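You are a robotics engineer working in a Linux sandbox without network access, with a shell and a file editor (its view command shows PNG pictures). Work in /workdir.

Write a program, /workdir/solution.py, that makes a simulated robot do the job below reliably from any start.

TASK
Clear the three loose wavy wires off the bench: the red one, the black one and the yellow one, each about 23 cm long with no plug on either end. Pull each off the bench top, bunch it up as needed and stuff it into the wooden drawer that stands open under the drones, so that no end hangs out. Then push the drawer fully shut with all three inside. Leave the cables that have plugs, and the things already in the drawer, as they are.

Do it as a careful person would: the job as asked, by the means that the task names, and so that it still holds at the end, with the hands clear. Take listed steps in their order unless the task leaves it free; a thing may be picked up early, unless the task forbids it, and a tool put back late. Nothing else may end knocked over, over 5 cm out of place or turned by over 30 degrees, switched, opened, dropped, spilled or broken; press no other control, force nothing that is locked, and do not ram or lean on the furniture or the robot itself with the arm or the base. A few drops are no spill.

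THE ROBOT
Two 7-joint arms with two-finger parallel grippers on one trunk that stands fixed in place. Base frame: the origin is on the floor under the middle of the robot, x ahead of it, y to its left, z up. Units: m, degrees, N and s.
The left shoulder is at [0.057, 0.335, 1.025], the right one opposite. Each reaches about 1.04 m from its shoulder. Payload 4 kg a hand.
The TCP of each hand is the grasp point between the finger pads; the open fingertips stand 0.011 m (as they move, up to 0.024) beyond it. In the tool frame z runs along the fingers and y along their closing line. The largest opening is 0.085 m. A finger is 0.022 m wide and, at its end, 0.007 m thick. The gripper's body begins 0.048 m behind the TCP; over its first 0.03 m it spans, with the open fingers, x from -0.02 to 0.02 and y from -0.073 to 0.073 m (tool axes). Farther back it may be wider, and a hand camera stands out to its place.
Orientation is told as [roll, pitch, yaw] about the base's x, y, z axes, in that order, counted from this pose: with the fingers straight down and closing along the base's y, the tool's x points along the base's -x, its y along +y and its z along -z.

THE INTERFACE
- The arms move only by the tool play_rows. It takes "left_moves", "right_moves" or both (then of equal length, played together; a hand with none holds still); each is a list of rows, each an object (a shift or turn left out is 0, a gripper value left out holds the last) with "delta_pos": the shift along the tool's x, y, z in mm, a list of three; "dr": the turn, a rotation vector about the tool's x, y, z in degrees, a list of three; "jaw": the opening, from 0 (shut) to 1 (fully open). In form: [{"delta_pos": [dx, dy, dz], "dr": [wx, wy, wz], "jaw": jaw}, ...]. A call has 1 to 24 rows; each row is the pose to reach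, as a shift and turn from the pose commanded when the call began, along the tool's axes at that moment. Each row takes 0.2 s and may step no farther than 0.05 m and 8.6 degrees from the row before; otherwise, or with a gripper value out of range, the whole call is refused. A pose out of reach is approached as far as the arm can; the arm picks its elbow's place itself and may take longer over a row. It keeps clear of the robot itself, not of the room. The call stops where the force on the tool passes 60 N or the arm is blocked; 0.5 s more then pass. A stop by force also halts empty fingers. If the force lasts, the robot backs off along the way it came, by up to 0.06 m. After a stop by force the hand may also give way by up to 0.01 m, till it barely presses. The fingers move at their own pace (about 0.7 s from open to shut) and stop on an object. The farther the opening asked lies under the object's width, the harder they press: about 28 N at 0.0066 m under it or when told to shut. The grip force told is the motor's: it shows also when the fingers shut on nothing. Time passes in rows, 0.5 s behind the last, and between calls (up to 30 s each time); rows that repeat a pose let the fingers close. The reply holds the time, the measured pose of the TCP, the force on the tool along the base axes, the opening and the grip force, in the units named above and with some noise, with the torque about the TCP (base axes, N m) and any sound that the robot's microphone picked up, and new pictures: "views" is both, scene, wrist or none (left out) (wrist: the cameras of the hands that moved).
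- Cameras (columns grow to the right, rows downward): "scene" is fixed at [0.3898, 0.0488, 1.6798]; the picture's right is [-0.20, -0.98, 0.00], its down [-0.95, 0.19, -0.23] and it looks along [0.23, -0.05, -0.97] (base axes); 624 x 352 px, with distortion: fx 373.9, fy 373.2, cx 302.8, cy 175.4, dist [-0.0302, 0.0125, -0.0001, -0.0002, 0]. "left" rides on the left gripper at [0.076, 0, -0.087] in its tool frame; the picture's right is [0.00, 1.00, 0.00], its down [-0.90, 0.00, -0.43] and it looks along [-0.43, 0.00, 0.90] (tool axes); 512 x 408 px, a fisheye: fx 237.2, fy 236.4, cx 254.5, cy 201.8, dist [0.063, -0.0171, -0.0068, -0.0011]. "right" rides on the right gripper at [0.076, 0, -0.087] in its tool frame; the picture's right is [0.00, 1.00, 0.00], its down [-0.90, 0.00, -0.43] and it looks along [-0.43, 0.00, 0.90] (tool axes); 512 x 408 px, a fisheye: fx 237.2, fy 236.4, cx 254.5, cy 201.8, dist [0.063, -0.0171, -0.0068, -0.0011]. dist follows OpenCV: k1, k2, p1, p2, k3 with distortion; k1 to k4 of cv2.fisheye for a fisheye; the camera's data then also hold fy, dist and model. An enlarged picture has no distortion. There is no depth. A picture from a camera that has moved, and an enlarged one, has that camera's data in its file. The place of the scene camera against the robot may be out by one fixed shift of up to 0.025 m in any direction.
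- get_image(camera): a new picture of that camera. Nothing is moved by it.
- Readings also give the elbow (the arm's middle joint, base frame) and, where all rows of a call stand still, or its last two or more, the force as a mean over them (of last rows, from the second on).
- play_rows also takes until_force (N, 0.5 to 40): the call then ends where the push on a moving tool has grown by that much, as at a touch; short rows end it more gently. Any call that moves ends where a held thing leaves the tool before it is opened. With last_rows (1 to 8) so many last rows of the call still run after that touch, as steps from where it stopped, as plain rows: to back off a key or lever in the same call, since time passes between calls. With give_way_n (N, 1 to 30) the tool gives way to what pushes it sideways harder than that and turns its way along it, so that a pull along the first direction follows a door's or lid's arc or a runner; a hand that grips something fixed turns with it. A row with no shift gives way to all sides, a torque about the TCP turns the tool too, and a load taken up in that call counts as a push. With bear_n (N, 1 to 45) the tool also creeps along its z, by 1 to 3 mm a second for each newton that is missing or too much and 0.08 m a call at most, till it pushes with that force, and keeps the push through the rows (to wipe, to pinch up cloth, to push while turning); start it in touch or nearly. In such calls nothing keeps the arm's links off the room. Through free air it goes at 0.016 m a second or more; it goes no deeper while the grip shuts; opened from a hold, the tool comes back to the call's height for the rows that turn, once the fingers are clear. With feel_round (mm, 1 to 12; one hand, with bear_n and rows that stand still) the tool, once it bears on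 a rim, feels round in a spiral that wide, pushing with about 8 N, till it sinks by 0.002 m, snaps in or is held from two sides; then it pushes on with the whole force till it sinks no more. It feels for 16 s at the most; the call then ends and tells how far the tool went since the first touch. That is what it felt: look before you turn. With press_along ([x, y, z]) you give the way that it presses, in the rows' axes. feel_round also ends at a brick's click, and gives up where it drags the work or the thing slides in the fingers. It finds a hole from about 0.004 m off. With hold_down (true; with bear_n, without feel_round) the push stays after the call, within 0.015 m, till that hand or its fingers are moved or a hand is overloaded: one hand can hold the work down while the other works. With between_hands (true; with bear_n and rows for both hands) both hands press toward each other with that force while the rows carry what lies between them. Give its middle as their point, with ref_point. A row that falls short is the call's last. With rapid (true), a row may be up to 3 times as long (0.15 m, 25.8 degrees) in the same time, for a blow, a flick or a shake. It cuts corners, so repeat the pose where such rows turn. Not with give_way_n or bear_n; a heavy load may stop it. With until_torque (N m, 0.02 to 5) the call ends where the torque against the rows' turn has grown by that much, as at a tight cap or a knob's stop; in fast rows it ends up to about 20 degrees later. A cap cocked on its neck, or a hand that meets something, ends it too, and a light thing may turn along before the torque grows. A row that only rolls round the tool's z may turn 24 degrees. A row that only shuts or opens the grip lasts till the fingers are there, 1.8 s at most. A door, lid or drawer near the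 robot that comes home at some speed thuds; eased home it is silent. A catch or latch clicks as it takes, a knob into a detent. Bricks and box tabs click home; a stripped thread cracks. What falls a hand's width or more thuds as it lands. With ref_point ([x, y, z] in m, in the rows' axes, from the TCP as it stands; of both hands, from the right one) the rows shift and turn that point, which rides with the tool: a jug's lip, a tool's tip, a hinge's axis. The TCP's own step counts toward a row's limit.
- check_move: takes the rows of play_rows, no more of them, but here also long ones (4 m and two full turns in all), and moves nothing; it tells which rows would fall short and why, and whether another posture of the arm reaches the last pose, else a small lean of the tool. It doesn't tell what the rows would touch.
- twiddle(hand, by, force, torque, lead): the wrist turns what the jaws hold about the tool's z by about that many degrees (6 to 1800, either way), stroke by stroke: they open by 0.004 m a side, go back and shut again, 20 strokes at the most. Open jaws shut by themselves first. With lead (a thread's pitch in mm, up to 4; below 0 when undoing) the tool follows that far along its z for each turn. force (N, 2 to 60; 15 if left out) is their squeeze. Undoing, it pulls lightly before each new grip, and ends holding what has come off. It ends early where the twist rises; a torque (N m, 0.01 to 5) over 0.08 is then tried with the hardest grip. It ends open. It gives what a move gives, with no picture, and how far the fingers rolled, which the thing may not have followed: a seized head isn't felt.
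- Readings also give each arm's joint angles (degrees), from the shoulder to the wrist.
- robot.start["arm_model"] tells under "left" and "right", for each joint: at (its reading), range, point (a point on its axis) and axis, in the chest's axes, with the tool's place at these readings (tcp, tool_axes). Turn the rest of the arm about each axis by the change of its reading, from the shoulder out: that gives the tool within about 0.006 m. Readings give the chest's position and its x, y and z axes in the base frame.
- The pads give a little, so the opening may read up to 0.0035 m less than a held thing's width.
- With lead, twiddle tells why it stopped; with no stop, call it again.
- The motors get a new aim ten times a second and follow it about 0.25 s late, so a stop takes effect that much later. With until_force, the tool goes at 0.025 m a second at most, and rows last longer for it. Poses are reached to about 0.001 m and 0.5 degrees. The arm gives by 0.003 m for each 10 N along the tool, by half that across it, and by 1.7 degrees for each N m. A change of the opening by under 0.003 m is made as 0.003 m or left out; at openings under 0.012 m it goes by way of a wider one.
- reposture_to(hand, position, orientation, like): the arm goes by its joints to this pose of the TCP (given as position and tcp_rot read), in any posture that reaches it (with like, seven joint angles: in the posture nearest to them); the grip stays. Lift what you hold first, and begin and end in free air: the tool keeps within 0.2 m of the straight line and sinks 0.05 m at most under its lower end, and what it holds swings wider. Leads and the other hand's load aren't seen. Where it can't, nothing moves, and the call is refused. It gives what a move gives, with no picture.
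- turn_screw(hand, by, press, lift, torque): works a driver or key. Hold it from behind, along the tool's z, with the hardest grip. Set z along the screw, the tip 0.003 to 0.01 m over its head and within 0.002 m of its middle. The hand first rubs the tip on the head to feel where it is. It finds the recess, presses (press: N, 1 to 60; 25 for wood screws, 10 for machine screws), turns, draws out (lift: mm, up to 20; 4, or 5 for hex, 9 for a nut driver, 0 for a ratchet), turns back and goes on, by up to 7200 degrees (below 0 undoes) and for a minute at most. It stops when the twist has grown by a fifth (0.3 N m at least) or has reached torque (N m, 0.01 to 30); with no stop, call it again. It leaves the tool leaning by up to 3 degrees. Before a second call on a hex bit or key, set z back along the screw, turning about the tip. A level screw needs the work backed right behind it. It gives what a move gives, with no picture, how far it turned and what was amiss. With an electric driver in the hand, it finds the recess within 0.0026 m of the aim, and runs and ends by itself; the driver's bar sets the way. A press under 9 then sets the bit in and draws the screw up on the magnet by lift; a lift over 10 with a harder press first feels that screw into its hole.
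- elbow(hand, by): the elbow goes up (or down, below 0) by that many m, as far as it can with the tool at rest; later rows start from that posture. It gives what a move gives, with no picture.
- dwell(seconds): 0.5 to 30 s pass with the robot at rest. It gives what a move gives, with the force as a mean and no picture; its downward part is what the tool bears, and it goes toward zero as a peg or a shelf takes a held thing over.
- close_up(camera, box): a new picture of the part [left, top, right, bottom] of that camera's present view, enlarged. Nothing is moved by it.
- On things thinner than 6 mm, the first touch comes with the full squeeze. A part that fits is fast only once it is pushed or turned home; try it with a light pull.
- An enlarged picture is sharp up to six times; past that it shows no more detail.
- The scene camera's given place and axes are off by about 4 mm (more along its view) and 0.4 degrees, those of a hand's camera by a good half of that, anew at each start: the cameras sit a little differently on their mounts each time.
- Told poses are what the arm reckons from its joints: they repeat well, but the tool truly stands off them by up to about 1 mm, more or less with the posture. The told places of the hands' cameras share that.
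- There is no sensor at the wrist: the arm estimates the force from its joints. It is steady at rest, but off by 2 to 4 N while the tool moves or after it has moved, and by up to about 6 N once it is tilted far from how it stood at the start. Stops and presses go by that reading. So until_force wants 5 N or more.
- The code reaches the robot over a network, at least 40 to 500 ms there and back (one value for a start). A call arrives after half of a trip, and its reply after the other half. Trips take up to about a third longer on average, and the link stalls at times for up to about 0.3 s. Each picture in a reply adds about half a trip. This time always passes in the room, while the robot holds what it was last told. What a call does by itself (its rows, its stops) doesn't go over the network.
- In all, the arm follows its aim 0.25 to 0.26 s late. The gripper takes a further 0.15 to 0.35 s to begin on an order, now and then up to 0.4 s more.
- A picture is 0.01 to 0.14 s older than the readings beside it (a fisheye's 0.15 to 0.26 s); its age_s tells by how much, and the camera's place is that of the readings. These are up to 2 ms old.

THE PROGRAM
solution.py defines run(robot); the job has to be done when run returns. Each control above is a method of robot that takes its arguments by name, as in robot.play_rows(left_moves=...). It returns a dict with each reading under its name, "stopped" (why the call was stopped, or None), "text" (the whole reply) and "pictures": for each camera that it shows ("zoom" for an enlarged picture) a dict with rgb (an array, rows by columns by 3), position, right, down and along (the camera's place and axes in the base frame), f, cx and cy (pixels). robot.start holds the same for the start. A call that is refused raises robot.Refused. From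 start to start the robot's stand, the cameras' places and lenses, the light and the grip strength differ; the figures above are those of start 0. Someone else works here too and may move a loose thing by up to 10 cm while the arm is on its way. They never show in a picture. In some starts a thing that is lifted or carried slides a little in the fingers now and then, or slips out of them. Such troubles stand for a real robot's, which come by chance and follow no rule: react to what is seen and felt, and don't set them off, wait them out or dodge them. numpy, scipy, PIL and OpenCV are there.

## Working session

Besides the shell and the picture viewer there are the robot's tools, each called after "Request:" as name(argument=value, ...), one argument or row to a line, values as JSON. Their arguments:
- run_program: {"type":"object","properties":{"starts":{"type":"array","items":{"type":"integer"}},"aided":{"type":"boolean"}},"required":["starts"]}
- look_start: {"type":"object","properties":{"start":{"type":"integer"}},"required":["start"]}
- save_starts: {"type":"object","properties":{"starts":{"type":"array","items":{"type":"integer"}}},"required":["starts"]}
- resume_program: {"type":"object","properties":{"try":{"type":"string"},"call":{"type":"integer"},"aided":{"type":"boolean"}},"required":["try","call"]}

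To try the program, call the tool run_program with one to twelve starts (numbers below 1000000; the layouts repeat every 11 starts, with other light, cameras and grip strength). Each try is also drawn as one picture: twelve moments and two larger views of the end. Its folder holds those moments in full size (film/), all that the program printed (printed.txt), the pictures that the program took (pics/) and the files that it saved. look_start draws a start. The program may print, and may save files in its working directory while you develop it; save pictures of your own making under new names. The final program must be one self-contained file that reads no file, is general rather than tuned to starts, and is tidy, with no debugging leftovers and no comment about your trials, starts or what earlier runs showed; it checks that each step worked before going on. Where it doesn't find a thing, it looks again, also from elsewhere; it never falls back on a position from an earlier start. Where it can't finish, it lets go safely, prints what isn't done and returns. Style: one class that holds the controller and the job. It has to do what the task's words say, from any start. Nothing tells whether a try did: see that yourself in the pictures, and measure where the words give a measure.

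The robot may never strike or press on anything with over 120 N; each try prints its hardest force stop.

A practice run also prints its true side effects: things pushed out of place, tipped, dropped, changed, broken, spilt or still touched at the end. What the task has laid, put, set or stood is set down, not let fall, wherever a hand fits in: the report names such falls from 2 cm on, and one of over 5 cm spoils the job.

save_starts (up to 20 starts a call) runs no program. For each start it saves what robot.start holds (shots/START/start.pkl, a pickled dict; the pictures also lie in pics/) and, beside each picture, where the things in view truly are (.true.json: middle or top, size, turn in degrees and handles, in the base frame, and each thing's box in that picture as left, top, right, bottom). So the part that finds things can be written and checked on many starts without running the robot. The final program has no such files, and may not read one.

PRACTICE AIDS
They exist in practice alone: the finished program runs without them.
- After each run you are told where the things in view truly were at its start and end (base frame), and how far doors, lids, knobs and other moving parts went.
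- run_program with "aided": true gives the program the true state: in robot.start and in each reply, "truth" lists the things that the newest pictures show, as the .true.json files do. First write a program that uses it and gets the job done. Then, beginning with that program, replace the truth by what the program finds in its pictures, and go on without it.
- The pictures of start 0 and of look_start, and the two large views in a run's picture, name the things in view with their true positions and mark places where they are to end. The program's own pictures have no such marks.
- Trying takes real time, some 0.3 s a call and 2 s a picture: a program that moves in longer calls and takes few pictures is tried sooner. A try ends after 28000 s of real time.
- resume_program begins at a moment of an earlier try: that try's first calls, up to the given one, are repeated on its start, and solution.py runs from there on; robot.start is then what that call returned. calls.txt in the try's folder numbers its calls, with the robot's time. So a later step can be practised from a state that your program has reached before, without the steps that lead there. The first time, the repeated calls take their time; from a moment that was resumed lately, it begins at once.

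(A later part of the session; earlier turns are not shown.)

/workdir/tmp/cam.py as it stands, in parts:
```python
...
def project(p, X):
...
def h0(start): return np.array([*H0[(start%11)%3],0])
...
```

Request:
run_program(
  starts=[12,13,14,15],
  aided=true,
)

```text
start 12: the program ran to its end; ended at 124 s after 69 calls; force stops 0; side effects: none; picture: runs/005_start12/film.png
truly, at the start (base frame, m): spare red lead middle [0.898, 0.303, 0.762]; lead drawer middle [0.629, -0.089, 0.657], slid to 0.3 (shut 0.0, open 0.32); spare black lead middle [0.948, 0.254, 0.762]; spare yellow lead middle [0.997, 0.204, 0.762]; blue drone motor one middle [0.612, -0.19, 0.908], turned to -0.0 degrees (shut 0.0, open 360.0); adapter cord middle [0.605, -0.385, 0.766]; grey battery plug middle [0.677, -0.289, 0.764], turned 138.0 degrees; two-pin plug middle [0.547, -0.443, 0.767], turned -131.0 degrees; skid drone motor three middle [0.655, -0.489, 0.901], turned to 0.0 degrees (shut 0.0, open 360.0); grey battery black lead middle [0.717, -0.256, 0.766]; grey battery red lead middle [0.721, -0.261, 0.766]; mains adapter middle [0.637, -0.471, 0.775], turned 91.0 degrees; black wire reel middle [0.477, -0.178, 0.647], turned -135.0 degrees; blue drone motor four middle [0.751, -0.489, 0.927], turned to -0.0 degrees (shut 0.0, open 360.0); blue-armed drone middle [0.824, -0.298, 0.88], turned -135.0 degrees; red wire reel middle [0.541, -0.114, 0.647], turned -135.0 degrees
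truly, at the end (base frame, m): spare red lead middle [0.88, 0.142, 0.762]; lead drawer middle [0.629, -0.089, 0.657], slid to 0.3 (shut 0.0, open 0.32); spare black lead middle [0.721, -0.039, 0.637]; spare yellow lead middle [0.785, 0.016, 0.67]; blue drone motor one middle [0.612, -0.19, 0.908], turned to -0.0 degrees (shut 0.0, open 360.0); blue landing foot middle [0.64, 0.013, 0.65], turned -135.0 degrees; green landing foot middle [0.689, 0.062, 0.65], turned -135.0 degrees; red landing foot middle [0.59, -0.037, 0.65], turned -135.0 degrees; red wire reel middle [0.541, -0.114, 0.647], turned -135.0 degrees; blue drone motor two middle [0.9, -0.105, 0.882], turned to 0.0 degrees (shut 0.0, open 360.0); red battery plug middle [0.807, -0.177, 0.764], turned -101.0 degrees; blue battery middle [0.894, -0.124, 0.773], turned 131.0 degrees; grey battery black lead middle [0.717, -0.256, 0.766]; slim battery middle [0.916, -0.097, 0.777], turned 123.0 degrees; grey battery middle [0.795, -0.228, 0.77], turned 38.0 degrees; grey battery red lead middle [0.721, -0.261, 0.766]
truly, parts that move: lead drawer slides from 0 (shut) to 320 (open) mm: 300 at the start, 300 to 300 on the way, 300 at the end; blue drone motor one turns from 0 (shut) to 360 (open) degrees: -0 at the start, -0 to -0 on the way, -0 at the end; skid drone motor three turns from 0 (shut) to 360 (open) degrees: 0 at the start, 0 to 0 on the way, 0 at the end; blue drone motor four turns from 0 (shut) to 360 (open) degrees: -0 at the start, -0 to -0 on the way, -0 at the end; printer power key slides from 0 (shut) to 2 (open) mm: -0 at the start, -0 to -0 on the way, -0 at the end; printer preheat key slides from 0 (shut) to 2 (open) mm: -0 at the start, -0 to -0 on the way, -0 at the end; blue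 drone motor two turns from 0 (shut) to 360 (open) degrees: 0 at the start, 0 to 0 on the way, 0 at the end; black drone motor one turns from 0 (shut) to 360 (open) degrees: -0 at the start, -0 to -0 on the way, -0 at the end
red dropped at 0.237 chest axes: [[1.0, 0.0, 0.0], [0.0, 1.0,
black dropped at 0.03 chest axes: [[1.0, 0.0, 0.0], [0.0, 1.0,
yellow dropped at 0.131 chest axes: [[1.0, 0.0, 0.0], [0.0, 1.0,

start 13: the program ran to its end; ended at 142 s after 69 calls; force stops 0; side effects: none; picture: runs/005_start13/film.png
truly, at the start (base frame, m): spare red lead middle [0.934, 0.339, 0.762]; lead drawer middle [0.665, -0.054, 0.657], slid to 0.3 (shut 0.0, open 0.32); spare black lead middle [0.983, 0.289, 0.762]; spare yellow lead middle [1.033, 0.24, 0.762]; blue drone motor one middle [0.648, -0.154, 0.908], turned to -0.0 degrees (shut 0.0, open 360.0); adapter cord middle [0.641, -0.349, 0.766]; skid drone motor three middle [0.691, -0.453, 0.901], turned to 0.0 degrees (shut 0.0, open 360.0); two-pin plug middle [0.582, -0.408, 0.767], turned -131.0 degrees; grey battery plug middle [0.712, -0.254, 0.764], turned 138.0 degrees; grey battery black lead middle [0.752, -0.221, 0.766]; grey battery red lead middle [0.756, -0.226, 0.766]; mains adapter middle [0.673, -0.435, 0.775], turned 91.0 degrees; blue drone motor four middle [0.787, -0.453, 0.927], turned to -0.0 degrees (shut 0.0, open 360.0); black wire reel middle [0.513, -0.143, 0.647], turned -135.0 degrees; blue-armed drone middle [0.86, -0.263, 0.88], turned -135.0 degrees; green landing foot middle [0.725, 0.098, 0.65], turned -135.0 degrees
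truly, at the end (base frame, m): spare red lead middle [0.836, 0.044, 0.667]; lead drawer middle [0.665, -0.054, 0.657], slid to 0.3 (shut 0.0, open 0.32); spare black lead middle [0.864, 0.136, 0.739]; spare yellow lead middle [0.752, -0.022, 0.637]; blue drone motor one middle [0.648, -0.154, 0.908], turned to -0.0 degrees (shut 0.0, open 360.0); blue landing foot middle [0.675, 0.048, 0.65], turned -135.0 degrees; green landing foot middle [0.725, 0.098, 0.65], turned -135.0 degrees; red landing foot middle [0.626, -0.001, 0.65], turned -135.0 degrees; red wire reel middle [0.576, -0.079, 0.647], turned -135.0 degrees; red battery plug middle [0.843, -0.142, 0.764], turned -101.0 degrees; blue drone motor two middle [0.935, -0.07, 0.882], turned to 0.0 degrees (shut 0.0, open 360.0); grey battery black lead middle [0.752, -0.221, 0.766]; grey battery red lead middle [0.756, -0.226, 0.766]; blue battery middle [0.929, -0.089, 0.773], turned 131.0 degrees; grey battery middle [0.83, -0.192, 0.77], turned 38.0 degrees; slim battery middle [0.951, -0.062, 0.777], turned 123.0 degrees
truly, parts that move: lead drawer slides from 0 (shut) to 320 (open) mm: 300 at the start, 300 to 300 on the way, 300 at the end; blue drone motor one turns from 0 (shut) to 360 (open) degrees: -0 at the start, -0 to -0 on the way, -0 at the end; skid drone motor three turns from 0 (shut) to 360 (open) degrees: 0 at the start, 0 to 0 on the way, 0 at the end; blue drone motor four turns from 0 (shut) to 360 (open) degrees: -0 at the start, -0 to -0 on the way, -0 at the end; printer power key slides from 0 (shut) to 2 (open) mm: -0 at the start, -0 to -0 on the way, -0 at the end; printer preheat key slides from 0 (shut) to 2 (open) mm: -0 at the start, -0 to -0 on the way, -0 at the end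; printer start key slides from 0 (shut) to 2 (open) mm: -0 at the start, -0 to -0 on the way, -0 at the end; blue drone motor two turns from 0 (shut) to 360 (open) degrees: 0 at the start, 0 to 0 on the way, 0 at the end
red dropped at 0.131 chest axes: [[1.0, 0.0, 0.0], [0.0, 1.0,
black dropped at 0.245 chest axes: [[1.0, 0.0, 0.0], [0.0, 1.0,
yellow dropped at 0.03 chest axes: [[1.0, 0.0, 0.0], [0.0, 1.0,

start 14: the program ran to its end; ended at 135 s after 69 calls; force stops 0; side effects: none; picture: runs/005_start14/film.png
truly, at the start (base frame, m): spare red lead middle [0.898, 0.374, 0.762]; lead drawer middle [0.629, -0.019, 0.657], slid to 0.3 (shut 0.0, open 0.32); spare black lead middle [0.948, 0.324, 0.762]; spare yellow lead middle [0.997, 0.275, 0.762]; blue drone motor one middle [0.612, -0.119, 0.908], turned to -0.0 degrees (shut 0.0, open 360.0); skid drone motor three middle [0.655, -0.418, 0.901], turned to 0.0 degrees (shut 0.0, open 360.0); adapter cord middle [0.605, -0.314, 0.766]; two-pin plug middle [0.547, -0.372, 0.767], turned -131.0 degrees; grey battery plug middle [0.677, -0.219, 0.764], turned 138.0 degrees; grey battery black lead middle [0.717, -0.185, 0.766]; grey battery red lead middle [0.721, -0.191, 0.766]; blue drone motor four middle [0.751, -0.418, 0.927], turned to -0.0 degrees (shut 0.0, open 360.0); mains adapter middle [0.637, -0.4, 0.775], turned 91.0 degrees; blue-armed drone middle [0.824, -0.228, 0.88], turned -135.0 degrees; black pigtail lead middle [0.785, -0.201, 0.762]; blue landing foot middle [0.64, 0.084, 0.65], turned -135.0 degrees
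truly, at the end (base frame, m): spare red lead middle [0.843, 0.126, 0.724]; lead drawer middle [0.629, -0.019, 0.657], slid to 0.3 (shut 0.0, open 0.32); spare black lead middle [0.837, 0.133, 0.723]; spare yellow lead middle [0.723, 0.027, 0.637]; blue drone motor one middle [0.612, -0.119, 0.908], turned to -0.0 degrees (shut 0.0, open 360.0); blue landing foot middle [0.64, 0.084, 0.65], turned -135.0 degrees; green landing foot middle [0.689, 0.133, 0.65], turned -135.0 degrees; red landing foot middle [0.59, 0.034, 0.65], turned -135.0 degrees; red wire reel middle [0.541, -0.044, 0.647], turned -135.0 degrees; red battery plug middle [0.807, -0.107, 0.764], turned -101.0 degrees; blue drone motor two middle [0.9, -0.034, 0.882], turned to 0.0 degrees (shut 0.0, open 360.0); skid drone motor three middle [0.655, -0.418, 0.901], turned to 0.0 degrees (shut 0.0, open 360.0); grey battery black lead middle [0.717, -0.185, 0.766]; grey battery red lead middle [0.721, -0.191, 0.766]; blue battery middle [0.894, -0.053, 0.773], turned 131.0 degrees; grey battery middle [0.795, -0.157, 0.77], turned 38.0 degrees
truly, parts that move: lead drawer slides from 0 (shut) to 320 (open) mm: 300 at the start, 300 to 300 on the way, 300 at the end; blue drone motor one turns from 0 (shut) to 360 (open) degrees: -0 at the start, -0 to -0 on the way, -0 at the end; skid drone motor three turns from 0 (shut) to 360 (open) degrees: 0 at the start, 0 to 0 on the way, 0 at the end; blue drone motor four turns from 0 (shut) to 360 (open) degrees: -0 at the start, -0 to -0 on the way, -0 at the end; printer power key slides from 0 (shut) to 2 (open) mm: -0 at the start, -0 to -0 on the way, -0 at the end; printer preheat key slides from 0 (shut) to 2 (open) mm: -0 at the start, -0 to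 -0 on the way, -0 at the end; printer start key slides from 0 (shut) to 2 (open) mm: -0 at the start, -0 to -0 on the way, -0 at the end; blue drone motor two turns from 0 (shut) to 360 (open) degrees: 0 at the start, 0 to 0 on the way, 0 at the end
red dropped at 0.178 chest axes: [[1.0, 0.0, 0.0], [0.0, 1.0,
black dropped at 0.176 chest axes: [[1.0, 0.0, 0.0], [0.0, 1.0,
yellow dropped at 0.03 chest axes: [[1.0, 0.0, 0.0], [0.0, 1.0,

start 15: the program ran to its end; ended at 140 s after 69 calls; force stops 0; side effects: none; picture: runs/005_start15/film.png
truly, at the start (base frame, m): spare red lead middle [0.898, 0.303, 0.762]; lead drawer middle [0.629, -0.089, 0.657], slid to 0.3 (shut 0.0, open 0.32); spare black lead middle [0.948, 0.254, 0.762]; spare yellow lead middle [0.997, 0.204, 0.762]; blue drone motor one middle [0.612, -0.19, 0.908], turned to -0.0 degrees (shut 0.0, open 360.0); adapter cord middle [0.605, -0.385, 0.766]; skid drone motor three middle [0.655, -0.489, 0.901], turned to 0.0 degrees (shut 0.0, open 360.0); grey battery plug middle [0.677, -0.289, 0.764], turned 138.0 degrees; two-pin plug middle [0.547, -0.443, 0.767], turned -131.0 degrees; grey battery black lead middle [0.717, -0.256, 0.766]; grey battery red lead middle [0.721, -0.261, 0.766]; mains adapter middle [0.637, -0.471, 0.775], turned 91.0 degrees; blue drone motor four middle [0.751, -0.489, 0.927], turned to -0.0 degrees (shut 0.0, open 360.0); blue landing foot middle [0.64, 0.013, 0.65], turned -135.0 degrees; green landing foot middle [0.689, 0.062, 0.65], turned -135.0 degrees; blue-armed drone middle [0.824, -0.298, 0.88], turned -135.0 degrees
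truly, at the end (base frame, m): spare red lead middle [0.86, 0.092, 0.749]; lead drawer middle [0.629, -0.089, 0.657], slid to 0.3 (shut 0.0, open 0.32); spare black lead middle [0.833, 0.092, 0.736]; spare yellow lead middle [0.724, -0.046, 0.637]; blue drone motor one middle [0.612, -0.19, 0.908], turned to -0.0 degrees (shut 0.0, open 360.0); blue landing foot middle [0.64, 0.013, 0.65], turned -135.0 degrees; green landing foot middle [0.689, 0.062, 0.65], turned -135.0 degrees; red landing foot middle [0.59, -0.037, 0.65], turned -135.0 degrees; red wire reel middle [0.541, -0.114, 0.647], turned -135.0 degrees; blue drone motor two middle [0.9, -0.105, 0.882], turned to 0.0 degrees (shut 0.0, open 360.0); red battery plug middle [0.807, -0.177, 0.764], turned -101.0 degrees; blue battery middle [0.894, -0.124, 0.773], turned 131.0 degrees; grey battery black lead middle [0.717, -0.256, 0.766]; slim battery middle [0.916, -0.097, 0.777], turned 123.0 degrees; grey battery middle [0.795, -0.228, 0.77], turned 38.0 degrees; grey battery red lead middle [0.721, -0.261, 0.766]
truly, parts that move: lead drawer slides from 0 (shut) to 320 (open) mm: 300 at the start, 300 to 300 on the way, 300 at the end; blue drone motor one turns from 0 (shut) to 360 (open) degrees: -0 at the start, -0 to -0 on the way, -0 at the end; skid drone motor three turns from 0 (shut) to 360 (open) degrees: 0 at the start, 0 to 0 on the way, 0 at the end; blue drone motor four turns from 0 (shut) to 360 (open) degrees: -0 at the start, -0 to -0 on the way, -0 at the end; printer power key slides from 0 (shut) to 2 (open) mm: -0 at the start, -0 to -0 on the way, -0 at the end; printer preheat key slides from 0 (shut) to 2 (open) mm: -0 at the start, -0 to -0 on the way, -0 at the end; blue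 drone motor two turns from 0 (shut) to 360 (open) degrees: 0 at the start, 0 to 0 on the way, 0 at the end; black drone motor one turns from 0 (shut) to 360 (open) degrees: -0 at the start, -0 to -0 on the way, -0 at the end
red dropped at 0.214 chest axes: [[1.0, 0.0, 0.0], [0.0, 1.0,
black dropped at 0.242 chest axes: [[1.0, 0.0, 0.0], [0.0, 1.0,
yellow dropped at 0.03 chest axes: [[1.0, 0.0, 0.0], [0.0, 1.0,
```

```bash
cd /workdir; cat > tmp/shots.py <<'E'
import pickle,cv2,numpy as np
def load(run): return pickle.load(open(f'runs/{run}/shots.pkl','rb'))
def grid(ims,cols,out='tmp/m.png'):
    H=max(i.shape[0] for i in ims); W=max(i.shape[1] for i in ims)
    M=np.zeros((-(-len(ims)//cols)*H,cols*W,3),np.uint8)
    for k,i in enumerate(ims): M[k//cols*H:k//cols*H+i.shape[0],k%cols*W:k%cols*W+i.shape[1]]=i if i.ndim==3 else i[...,None]
    cv2.imwrite(out,M[:,:,::-1])
E
python3 - <<'E'
import sys; sys.path.insert(0,'tmp')
from shots import *
ims=[]
for s in (12,13,14,15):
    o,sh=load(f'005_start{s}')
    g=lambda n,k:[x[1]['rgb'] for x in sh if x[0]==n][k]
    ims+=[g('survey',s-12),g('gap2',1),g('drawer3',2)]
grid(ims,3)
E
```

```text
(no output)
```

View /workdir/tmp/m.png

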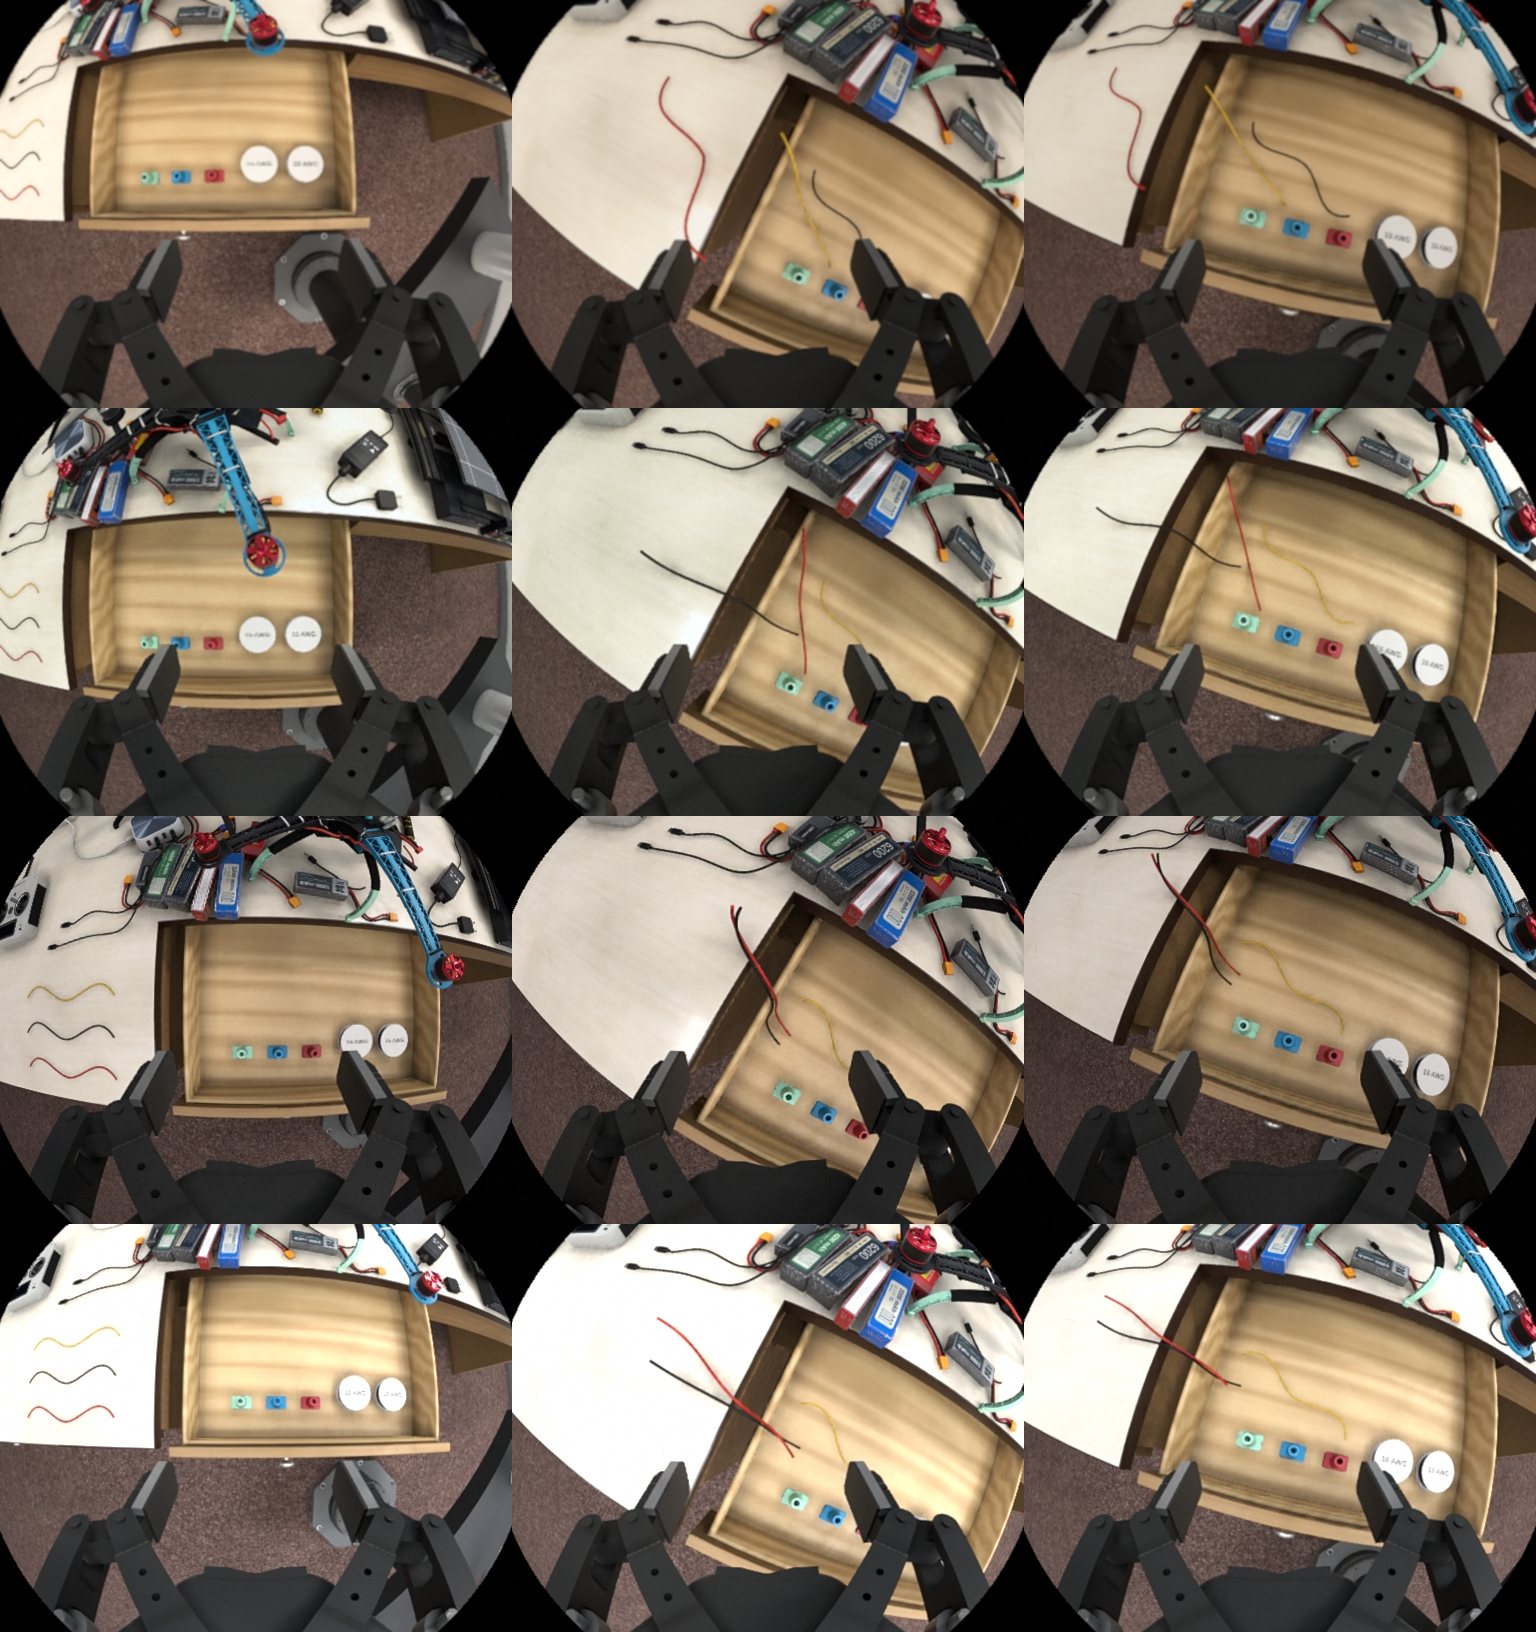

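Request:
save_starts(
  starts=[100,101,102,103,104,105,106,107,108,109,110,111,112,113,114,115,116,117,118,119],
)

```text
shots/100: start.pkl, pics/000_scene.true.json, pics/000_right.true.json, pics/000_left.true.json
shots/101: start.pkl, pics/000_scene.true.json, pics/000_right.true.json, pics/000_left.true.json
shots/102: start.pkl, pics/000_scene.true.json, pics/000_right.true.json, pics/000_left.true.json
shots/103: start.pkl, pics/000_scene.true.json, pics/000_right.true.json, pics/000_left.true.json
shots/104: start.pkl, pics/000_scene.true.json, pics/000_right.true.json, pics/000_left.true.json
shots/105: start.pkl, pics/000_scene.true.json, pics/000_right.true.json, pics/000_left.true.json
shots/106: start.pkl, pics/000_scene.true.json, pics/000_right.true.json, pics/000_left.true.json
shots/107: start.pkl, pics/000_scene.true.json, pics/000_right.true.json, pics/000_left.true.json
shots/108: start.pkl, pics/000_scene.true.json, pics/000_right.true.json, pics/000_left.true.json
shots/109: start.pkl, pics/000_scene.true.json, pics/000_right.true.json, pics/000_left.true.json
shots/110: start.pkl, pics/000_scene.true.json, pics/000_right.true.json, pics/000_left.true.json
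shots/111: start.pkl, pics/000_scene.true.json, pics/000_right.true.json, pics/000_left.true.json
shots/112: start.pkl, pics/000_scene.true.json, pics/000_right.true.json, pics/000_left.true.json
shots/113: start.pkl, pics/000_scene.true.json, pics/000_right.true.json, pics/000_left.true.json
shots/114: start.pkl, pics/000_scene.true.json, pics/000_right.true.json, pics/000_left.true.json
shots/115: start.pkl, pics/000_scene.true.json, pics/000_right.true.json, pics/000_left.true.json
shots/116: start.pkl, pics/000_scene.true.json, pics/000_right.true.json, pics/000_left.true.json
shots/117: start.pkl, pics/000_scene.true.json, pics/000_right.true.json, pics/000_left.true.json
shots/118: start.pkl, pics/000_scene.true.json, pics/000_right.true.json, pics/000_left.true.json
shots/119: start.pkl, pics/000_scene.true.json, pics/000_right.true.json, pics/000_left.true.json
```

Request:
save_starts(
  starts=[200,201,202,203,204,205,206,207,208,209,210,211,212,213,214,215,216,217,218,219],
)

```text
shots/200: start.pkl, pics/000_scene.true.json, pics/000_right.true.json, pics/000_left.true.json
shots/201: start.pkl, pics/000_scene.true.json, pics/000_right.true.json, pics/000_left.true.json
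shots/202: start.pkl, pics/000_scene.true.json, pics/000_right.true.json, pics/000_left.true.json
shots/203: start.pkl, pics/000_scene.true.json, pics/000_right.true.json, pics/000_left.true.json
shots/204: start.pkl, pics/000_scene.true.json, pics/000_right.true.json, pics/000_left.true.json
shots/205: start.pkl, pics/000_scene.true.json, pics/000_right.true.json, pics/000_left.true.json
shots/206: start.pkl, pics/000_scene.true.json, pics/000_right.true.json, pics/000_left.true.json
shots/207: start.pkl, pics/000_scene.true.json, pics/000_right.true.json, pics/000_left.true.json
shots/208: start.pkl, pics/000_scene.true.json, pics/000_right.true.json, pics/000_left.true.json
shots/209: start.pkl, pics/000_scene.true.json, pics/000_right.true.json, pics/000_left.true.json
shots/210: start.pkl, pics/000_scene.true.json, pics/000_right.true.json, pics/000_left.true.json
shots/211: start.pkl, pics/000_scene.true.json, pics/000_right.true.json, pics/000_left.true.json
shots/212: start.pkl, pics/000_scene.true.json, pics/000_right.true.json, pics/000_left.true.json
shots/213: start.pkl, pics/000_scene.true.json, pics/000_right.true.json, pics/000_left.true.json
shots/214: start.pkl, pics/000_scene.true.json, pics/000_right.true.json, pics/000_left.true.json
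shots/215: start.pkl, pics/000_scene.true.json, pics/000_right.true.json, pics/000_left.true.json
shots/216: start.pkl, pics/000_scene.true.json, pics/000_right.true.json, pics/000_left.true.json
shots/217: start.pkl, pics/000_scene.true.json, pics/000_right.true.json, pics/000_left.true.json
shots/218: start.pkl, pics/000_scene.true.json, pics/000_right.true.json, pics/000_left.true.json
shots/219: start.pkl, pics/000_scene.true.json, pics/000_right.true.json, pics/000_left.true.json
```

```bash
cd /workdir; cat > tmp/col.py <<'E'
import sys,glob,os; sys.path.insert(0,'tmp')
from cam import *
import shots as S
np.set_printoptions(precision=2,suppress=True,linewidth=200)
def samp(p,o,pts):
    X=np.array([o+u*U+v*V+[0,0,z] for u,v,z in pts]); m=project(p,X)
    b=cv2.medianBlur(p['rgb'],5); H,W=b.shape[:2]
    ok=(m[:,0]>0)&(m[:,0]<W-1)&(m[:,1]>0)&(m[:,1]<H-1)
    return np.median(b[m[ok,1].astype(int),m[ok,0].astype(int)],0)
def white(rgb):
    l=rgb.astype(float).min(2); m=l>=np.percentile(l,90); return np.median(rgb[m],0)
def rep(name,p,o):
    w=white(p['rgb'])
    out=[]
    for pts in ([(0.27,v,0.76) for v in (0.05,.1,.15,.2)],[(u,0.09,0.635) for u in (-0.05,0,0.05,0.1)],[(u,0.268,0.74) for u in (-0.2,-0.1,0,0.1)],[(u,0.4,0) for u in (0.1,0.2,0.3)]):
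        c=(samp(p,o,pts)+8)/(w+8); out+= [c[1],np.log(c[0]/c[1]),np.log(c[1]/c[2])]
    return np.r_[w,out]
rows=[]
for d in sorted(glob.glob('shots/*'),key=lambda x:int(x[6:])):
    i=int(d[6:]); t={x['name']:x for x in json.load(open(d+'/pics/000_scene.true.json'))['things']}['lead drawer']
    o=np.array(t['handles'][0])-V*t['now']; o[2]=0
    rows.append(rep(i,load(d+'/pics/000_scene'),o))
    if np.abs(o-h0(i)).max()>0.003 or abs(t['now']-0.3)>0.002: print('diff',i,o,t)
rows=np.array(rows); print('white | bench G,r/g,g/b | floor | front top | carpet')
for q in (0,5,50,95,100): print(np.nanpercentile(rows,q,axis=0))
for s in (12,13,14,15):
    o,sh=S.load(f'005_start{s}'); print(rep(s,sh[3][1],o))
E
python3 tmp/col.py 2>&1 | grep -v Warn
```

```text
white | bench G,r/g,g/b | floor | front top | carpet
[192.   187.   175.     0.94  -0.06  -0.06   0.69   0.01   0.17   0.29   0.12   0.18   0.27  -0.02  -0.03]
[209.7  201.95 182.     0.98  -0.04  -0.06   0.76   0.1    0.18   0.36   0.13   0.19   0.31  -0.01  -0.01]
[231.   225.   211.5    1.03  -0.    -0.01   0.83   0.11   0.2    0.6    0.16   0.23   0.49   0.16   0.2 ]
[255.   251.1  238.1    1.1    0.01   0.03   0.89   0.14   0.26   0.68   0.2    0.3    1.03   0.21   0.32]
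[255.   255.   255.     1.12   0.03   0.07   0.99   0.15   0.28   0.82   0.25   0.35   1.08   0.22   0.34]
[228.   217.   198.     1.02  -0.    -0.     0.82   0.12   0.2    0.65   0.15   0.21   0.35   0.21   0.02]
[254.   250.   232.     1.01  -0.01  -0.     0.84   0.11   0.21   0.64   0.16   0.22   0.32   0.18   0.03]
[218.   208.   195.     1.01  -0.    -0.01   0.85   0.11   0.19   0.64   0.15   0.2    0.3    0.17   0.  ]
[255.   255.   255.     1.     0.     0.     0.94   0.06   0.24   0.73   0.17   0.25   0.35   0.2    0.06]
```

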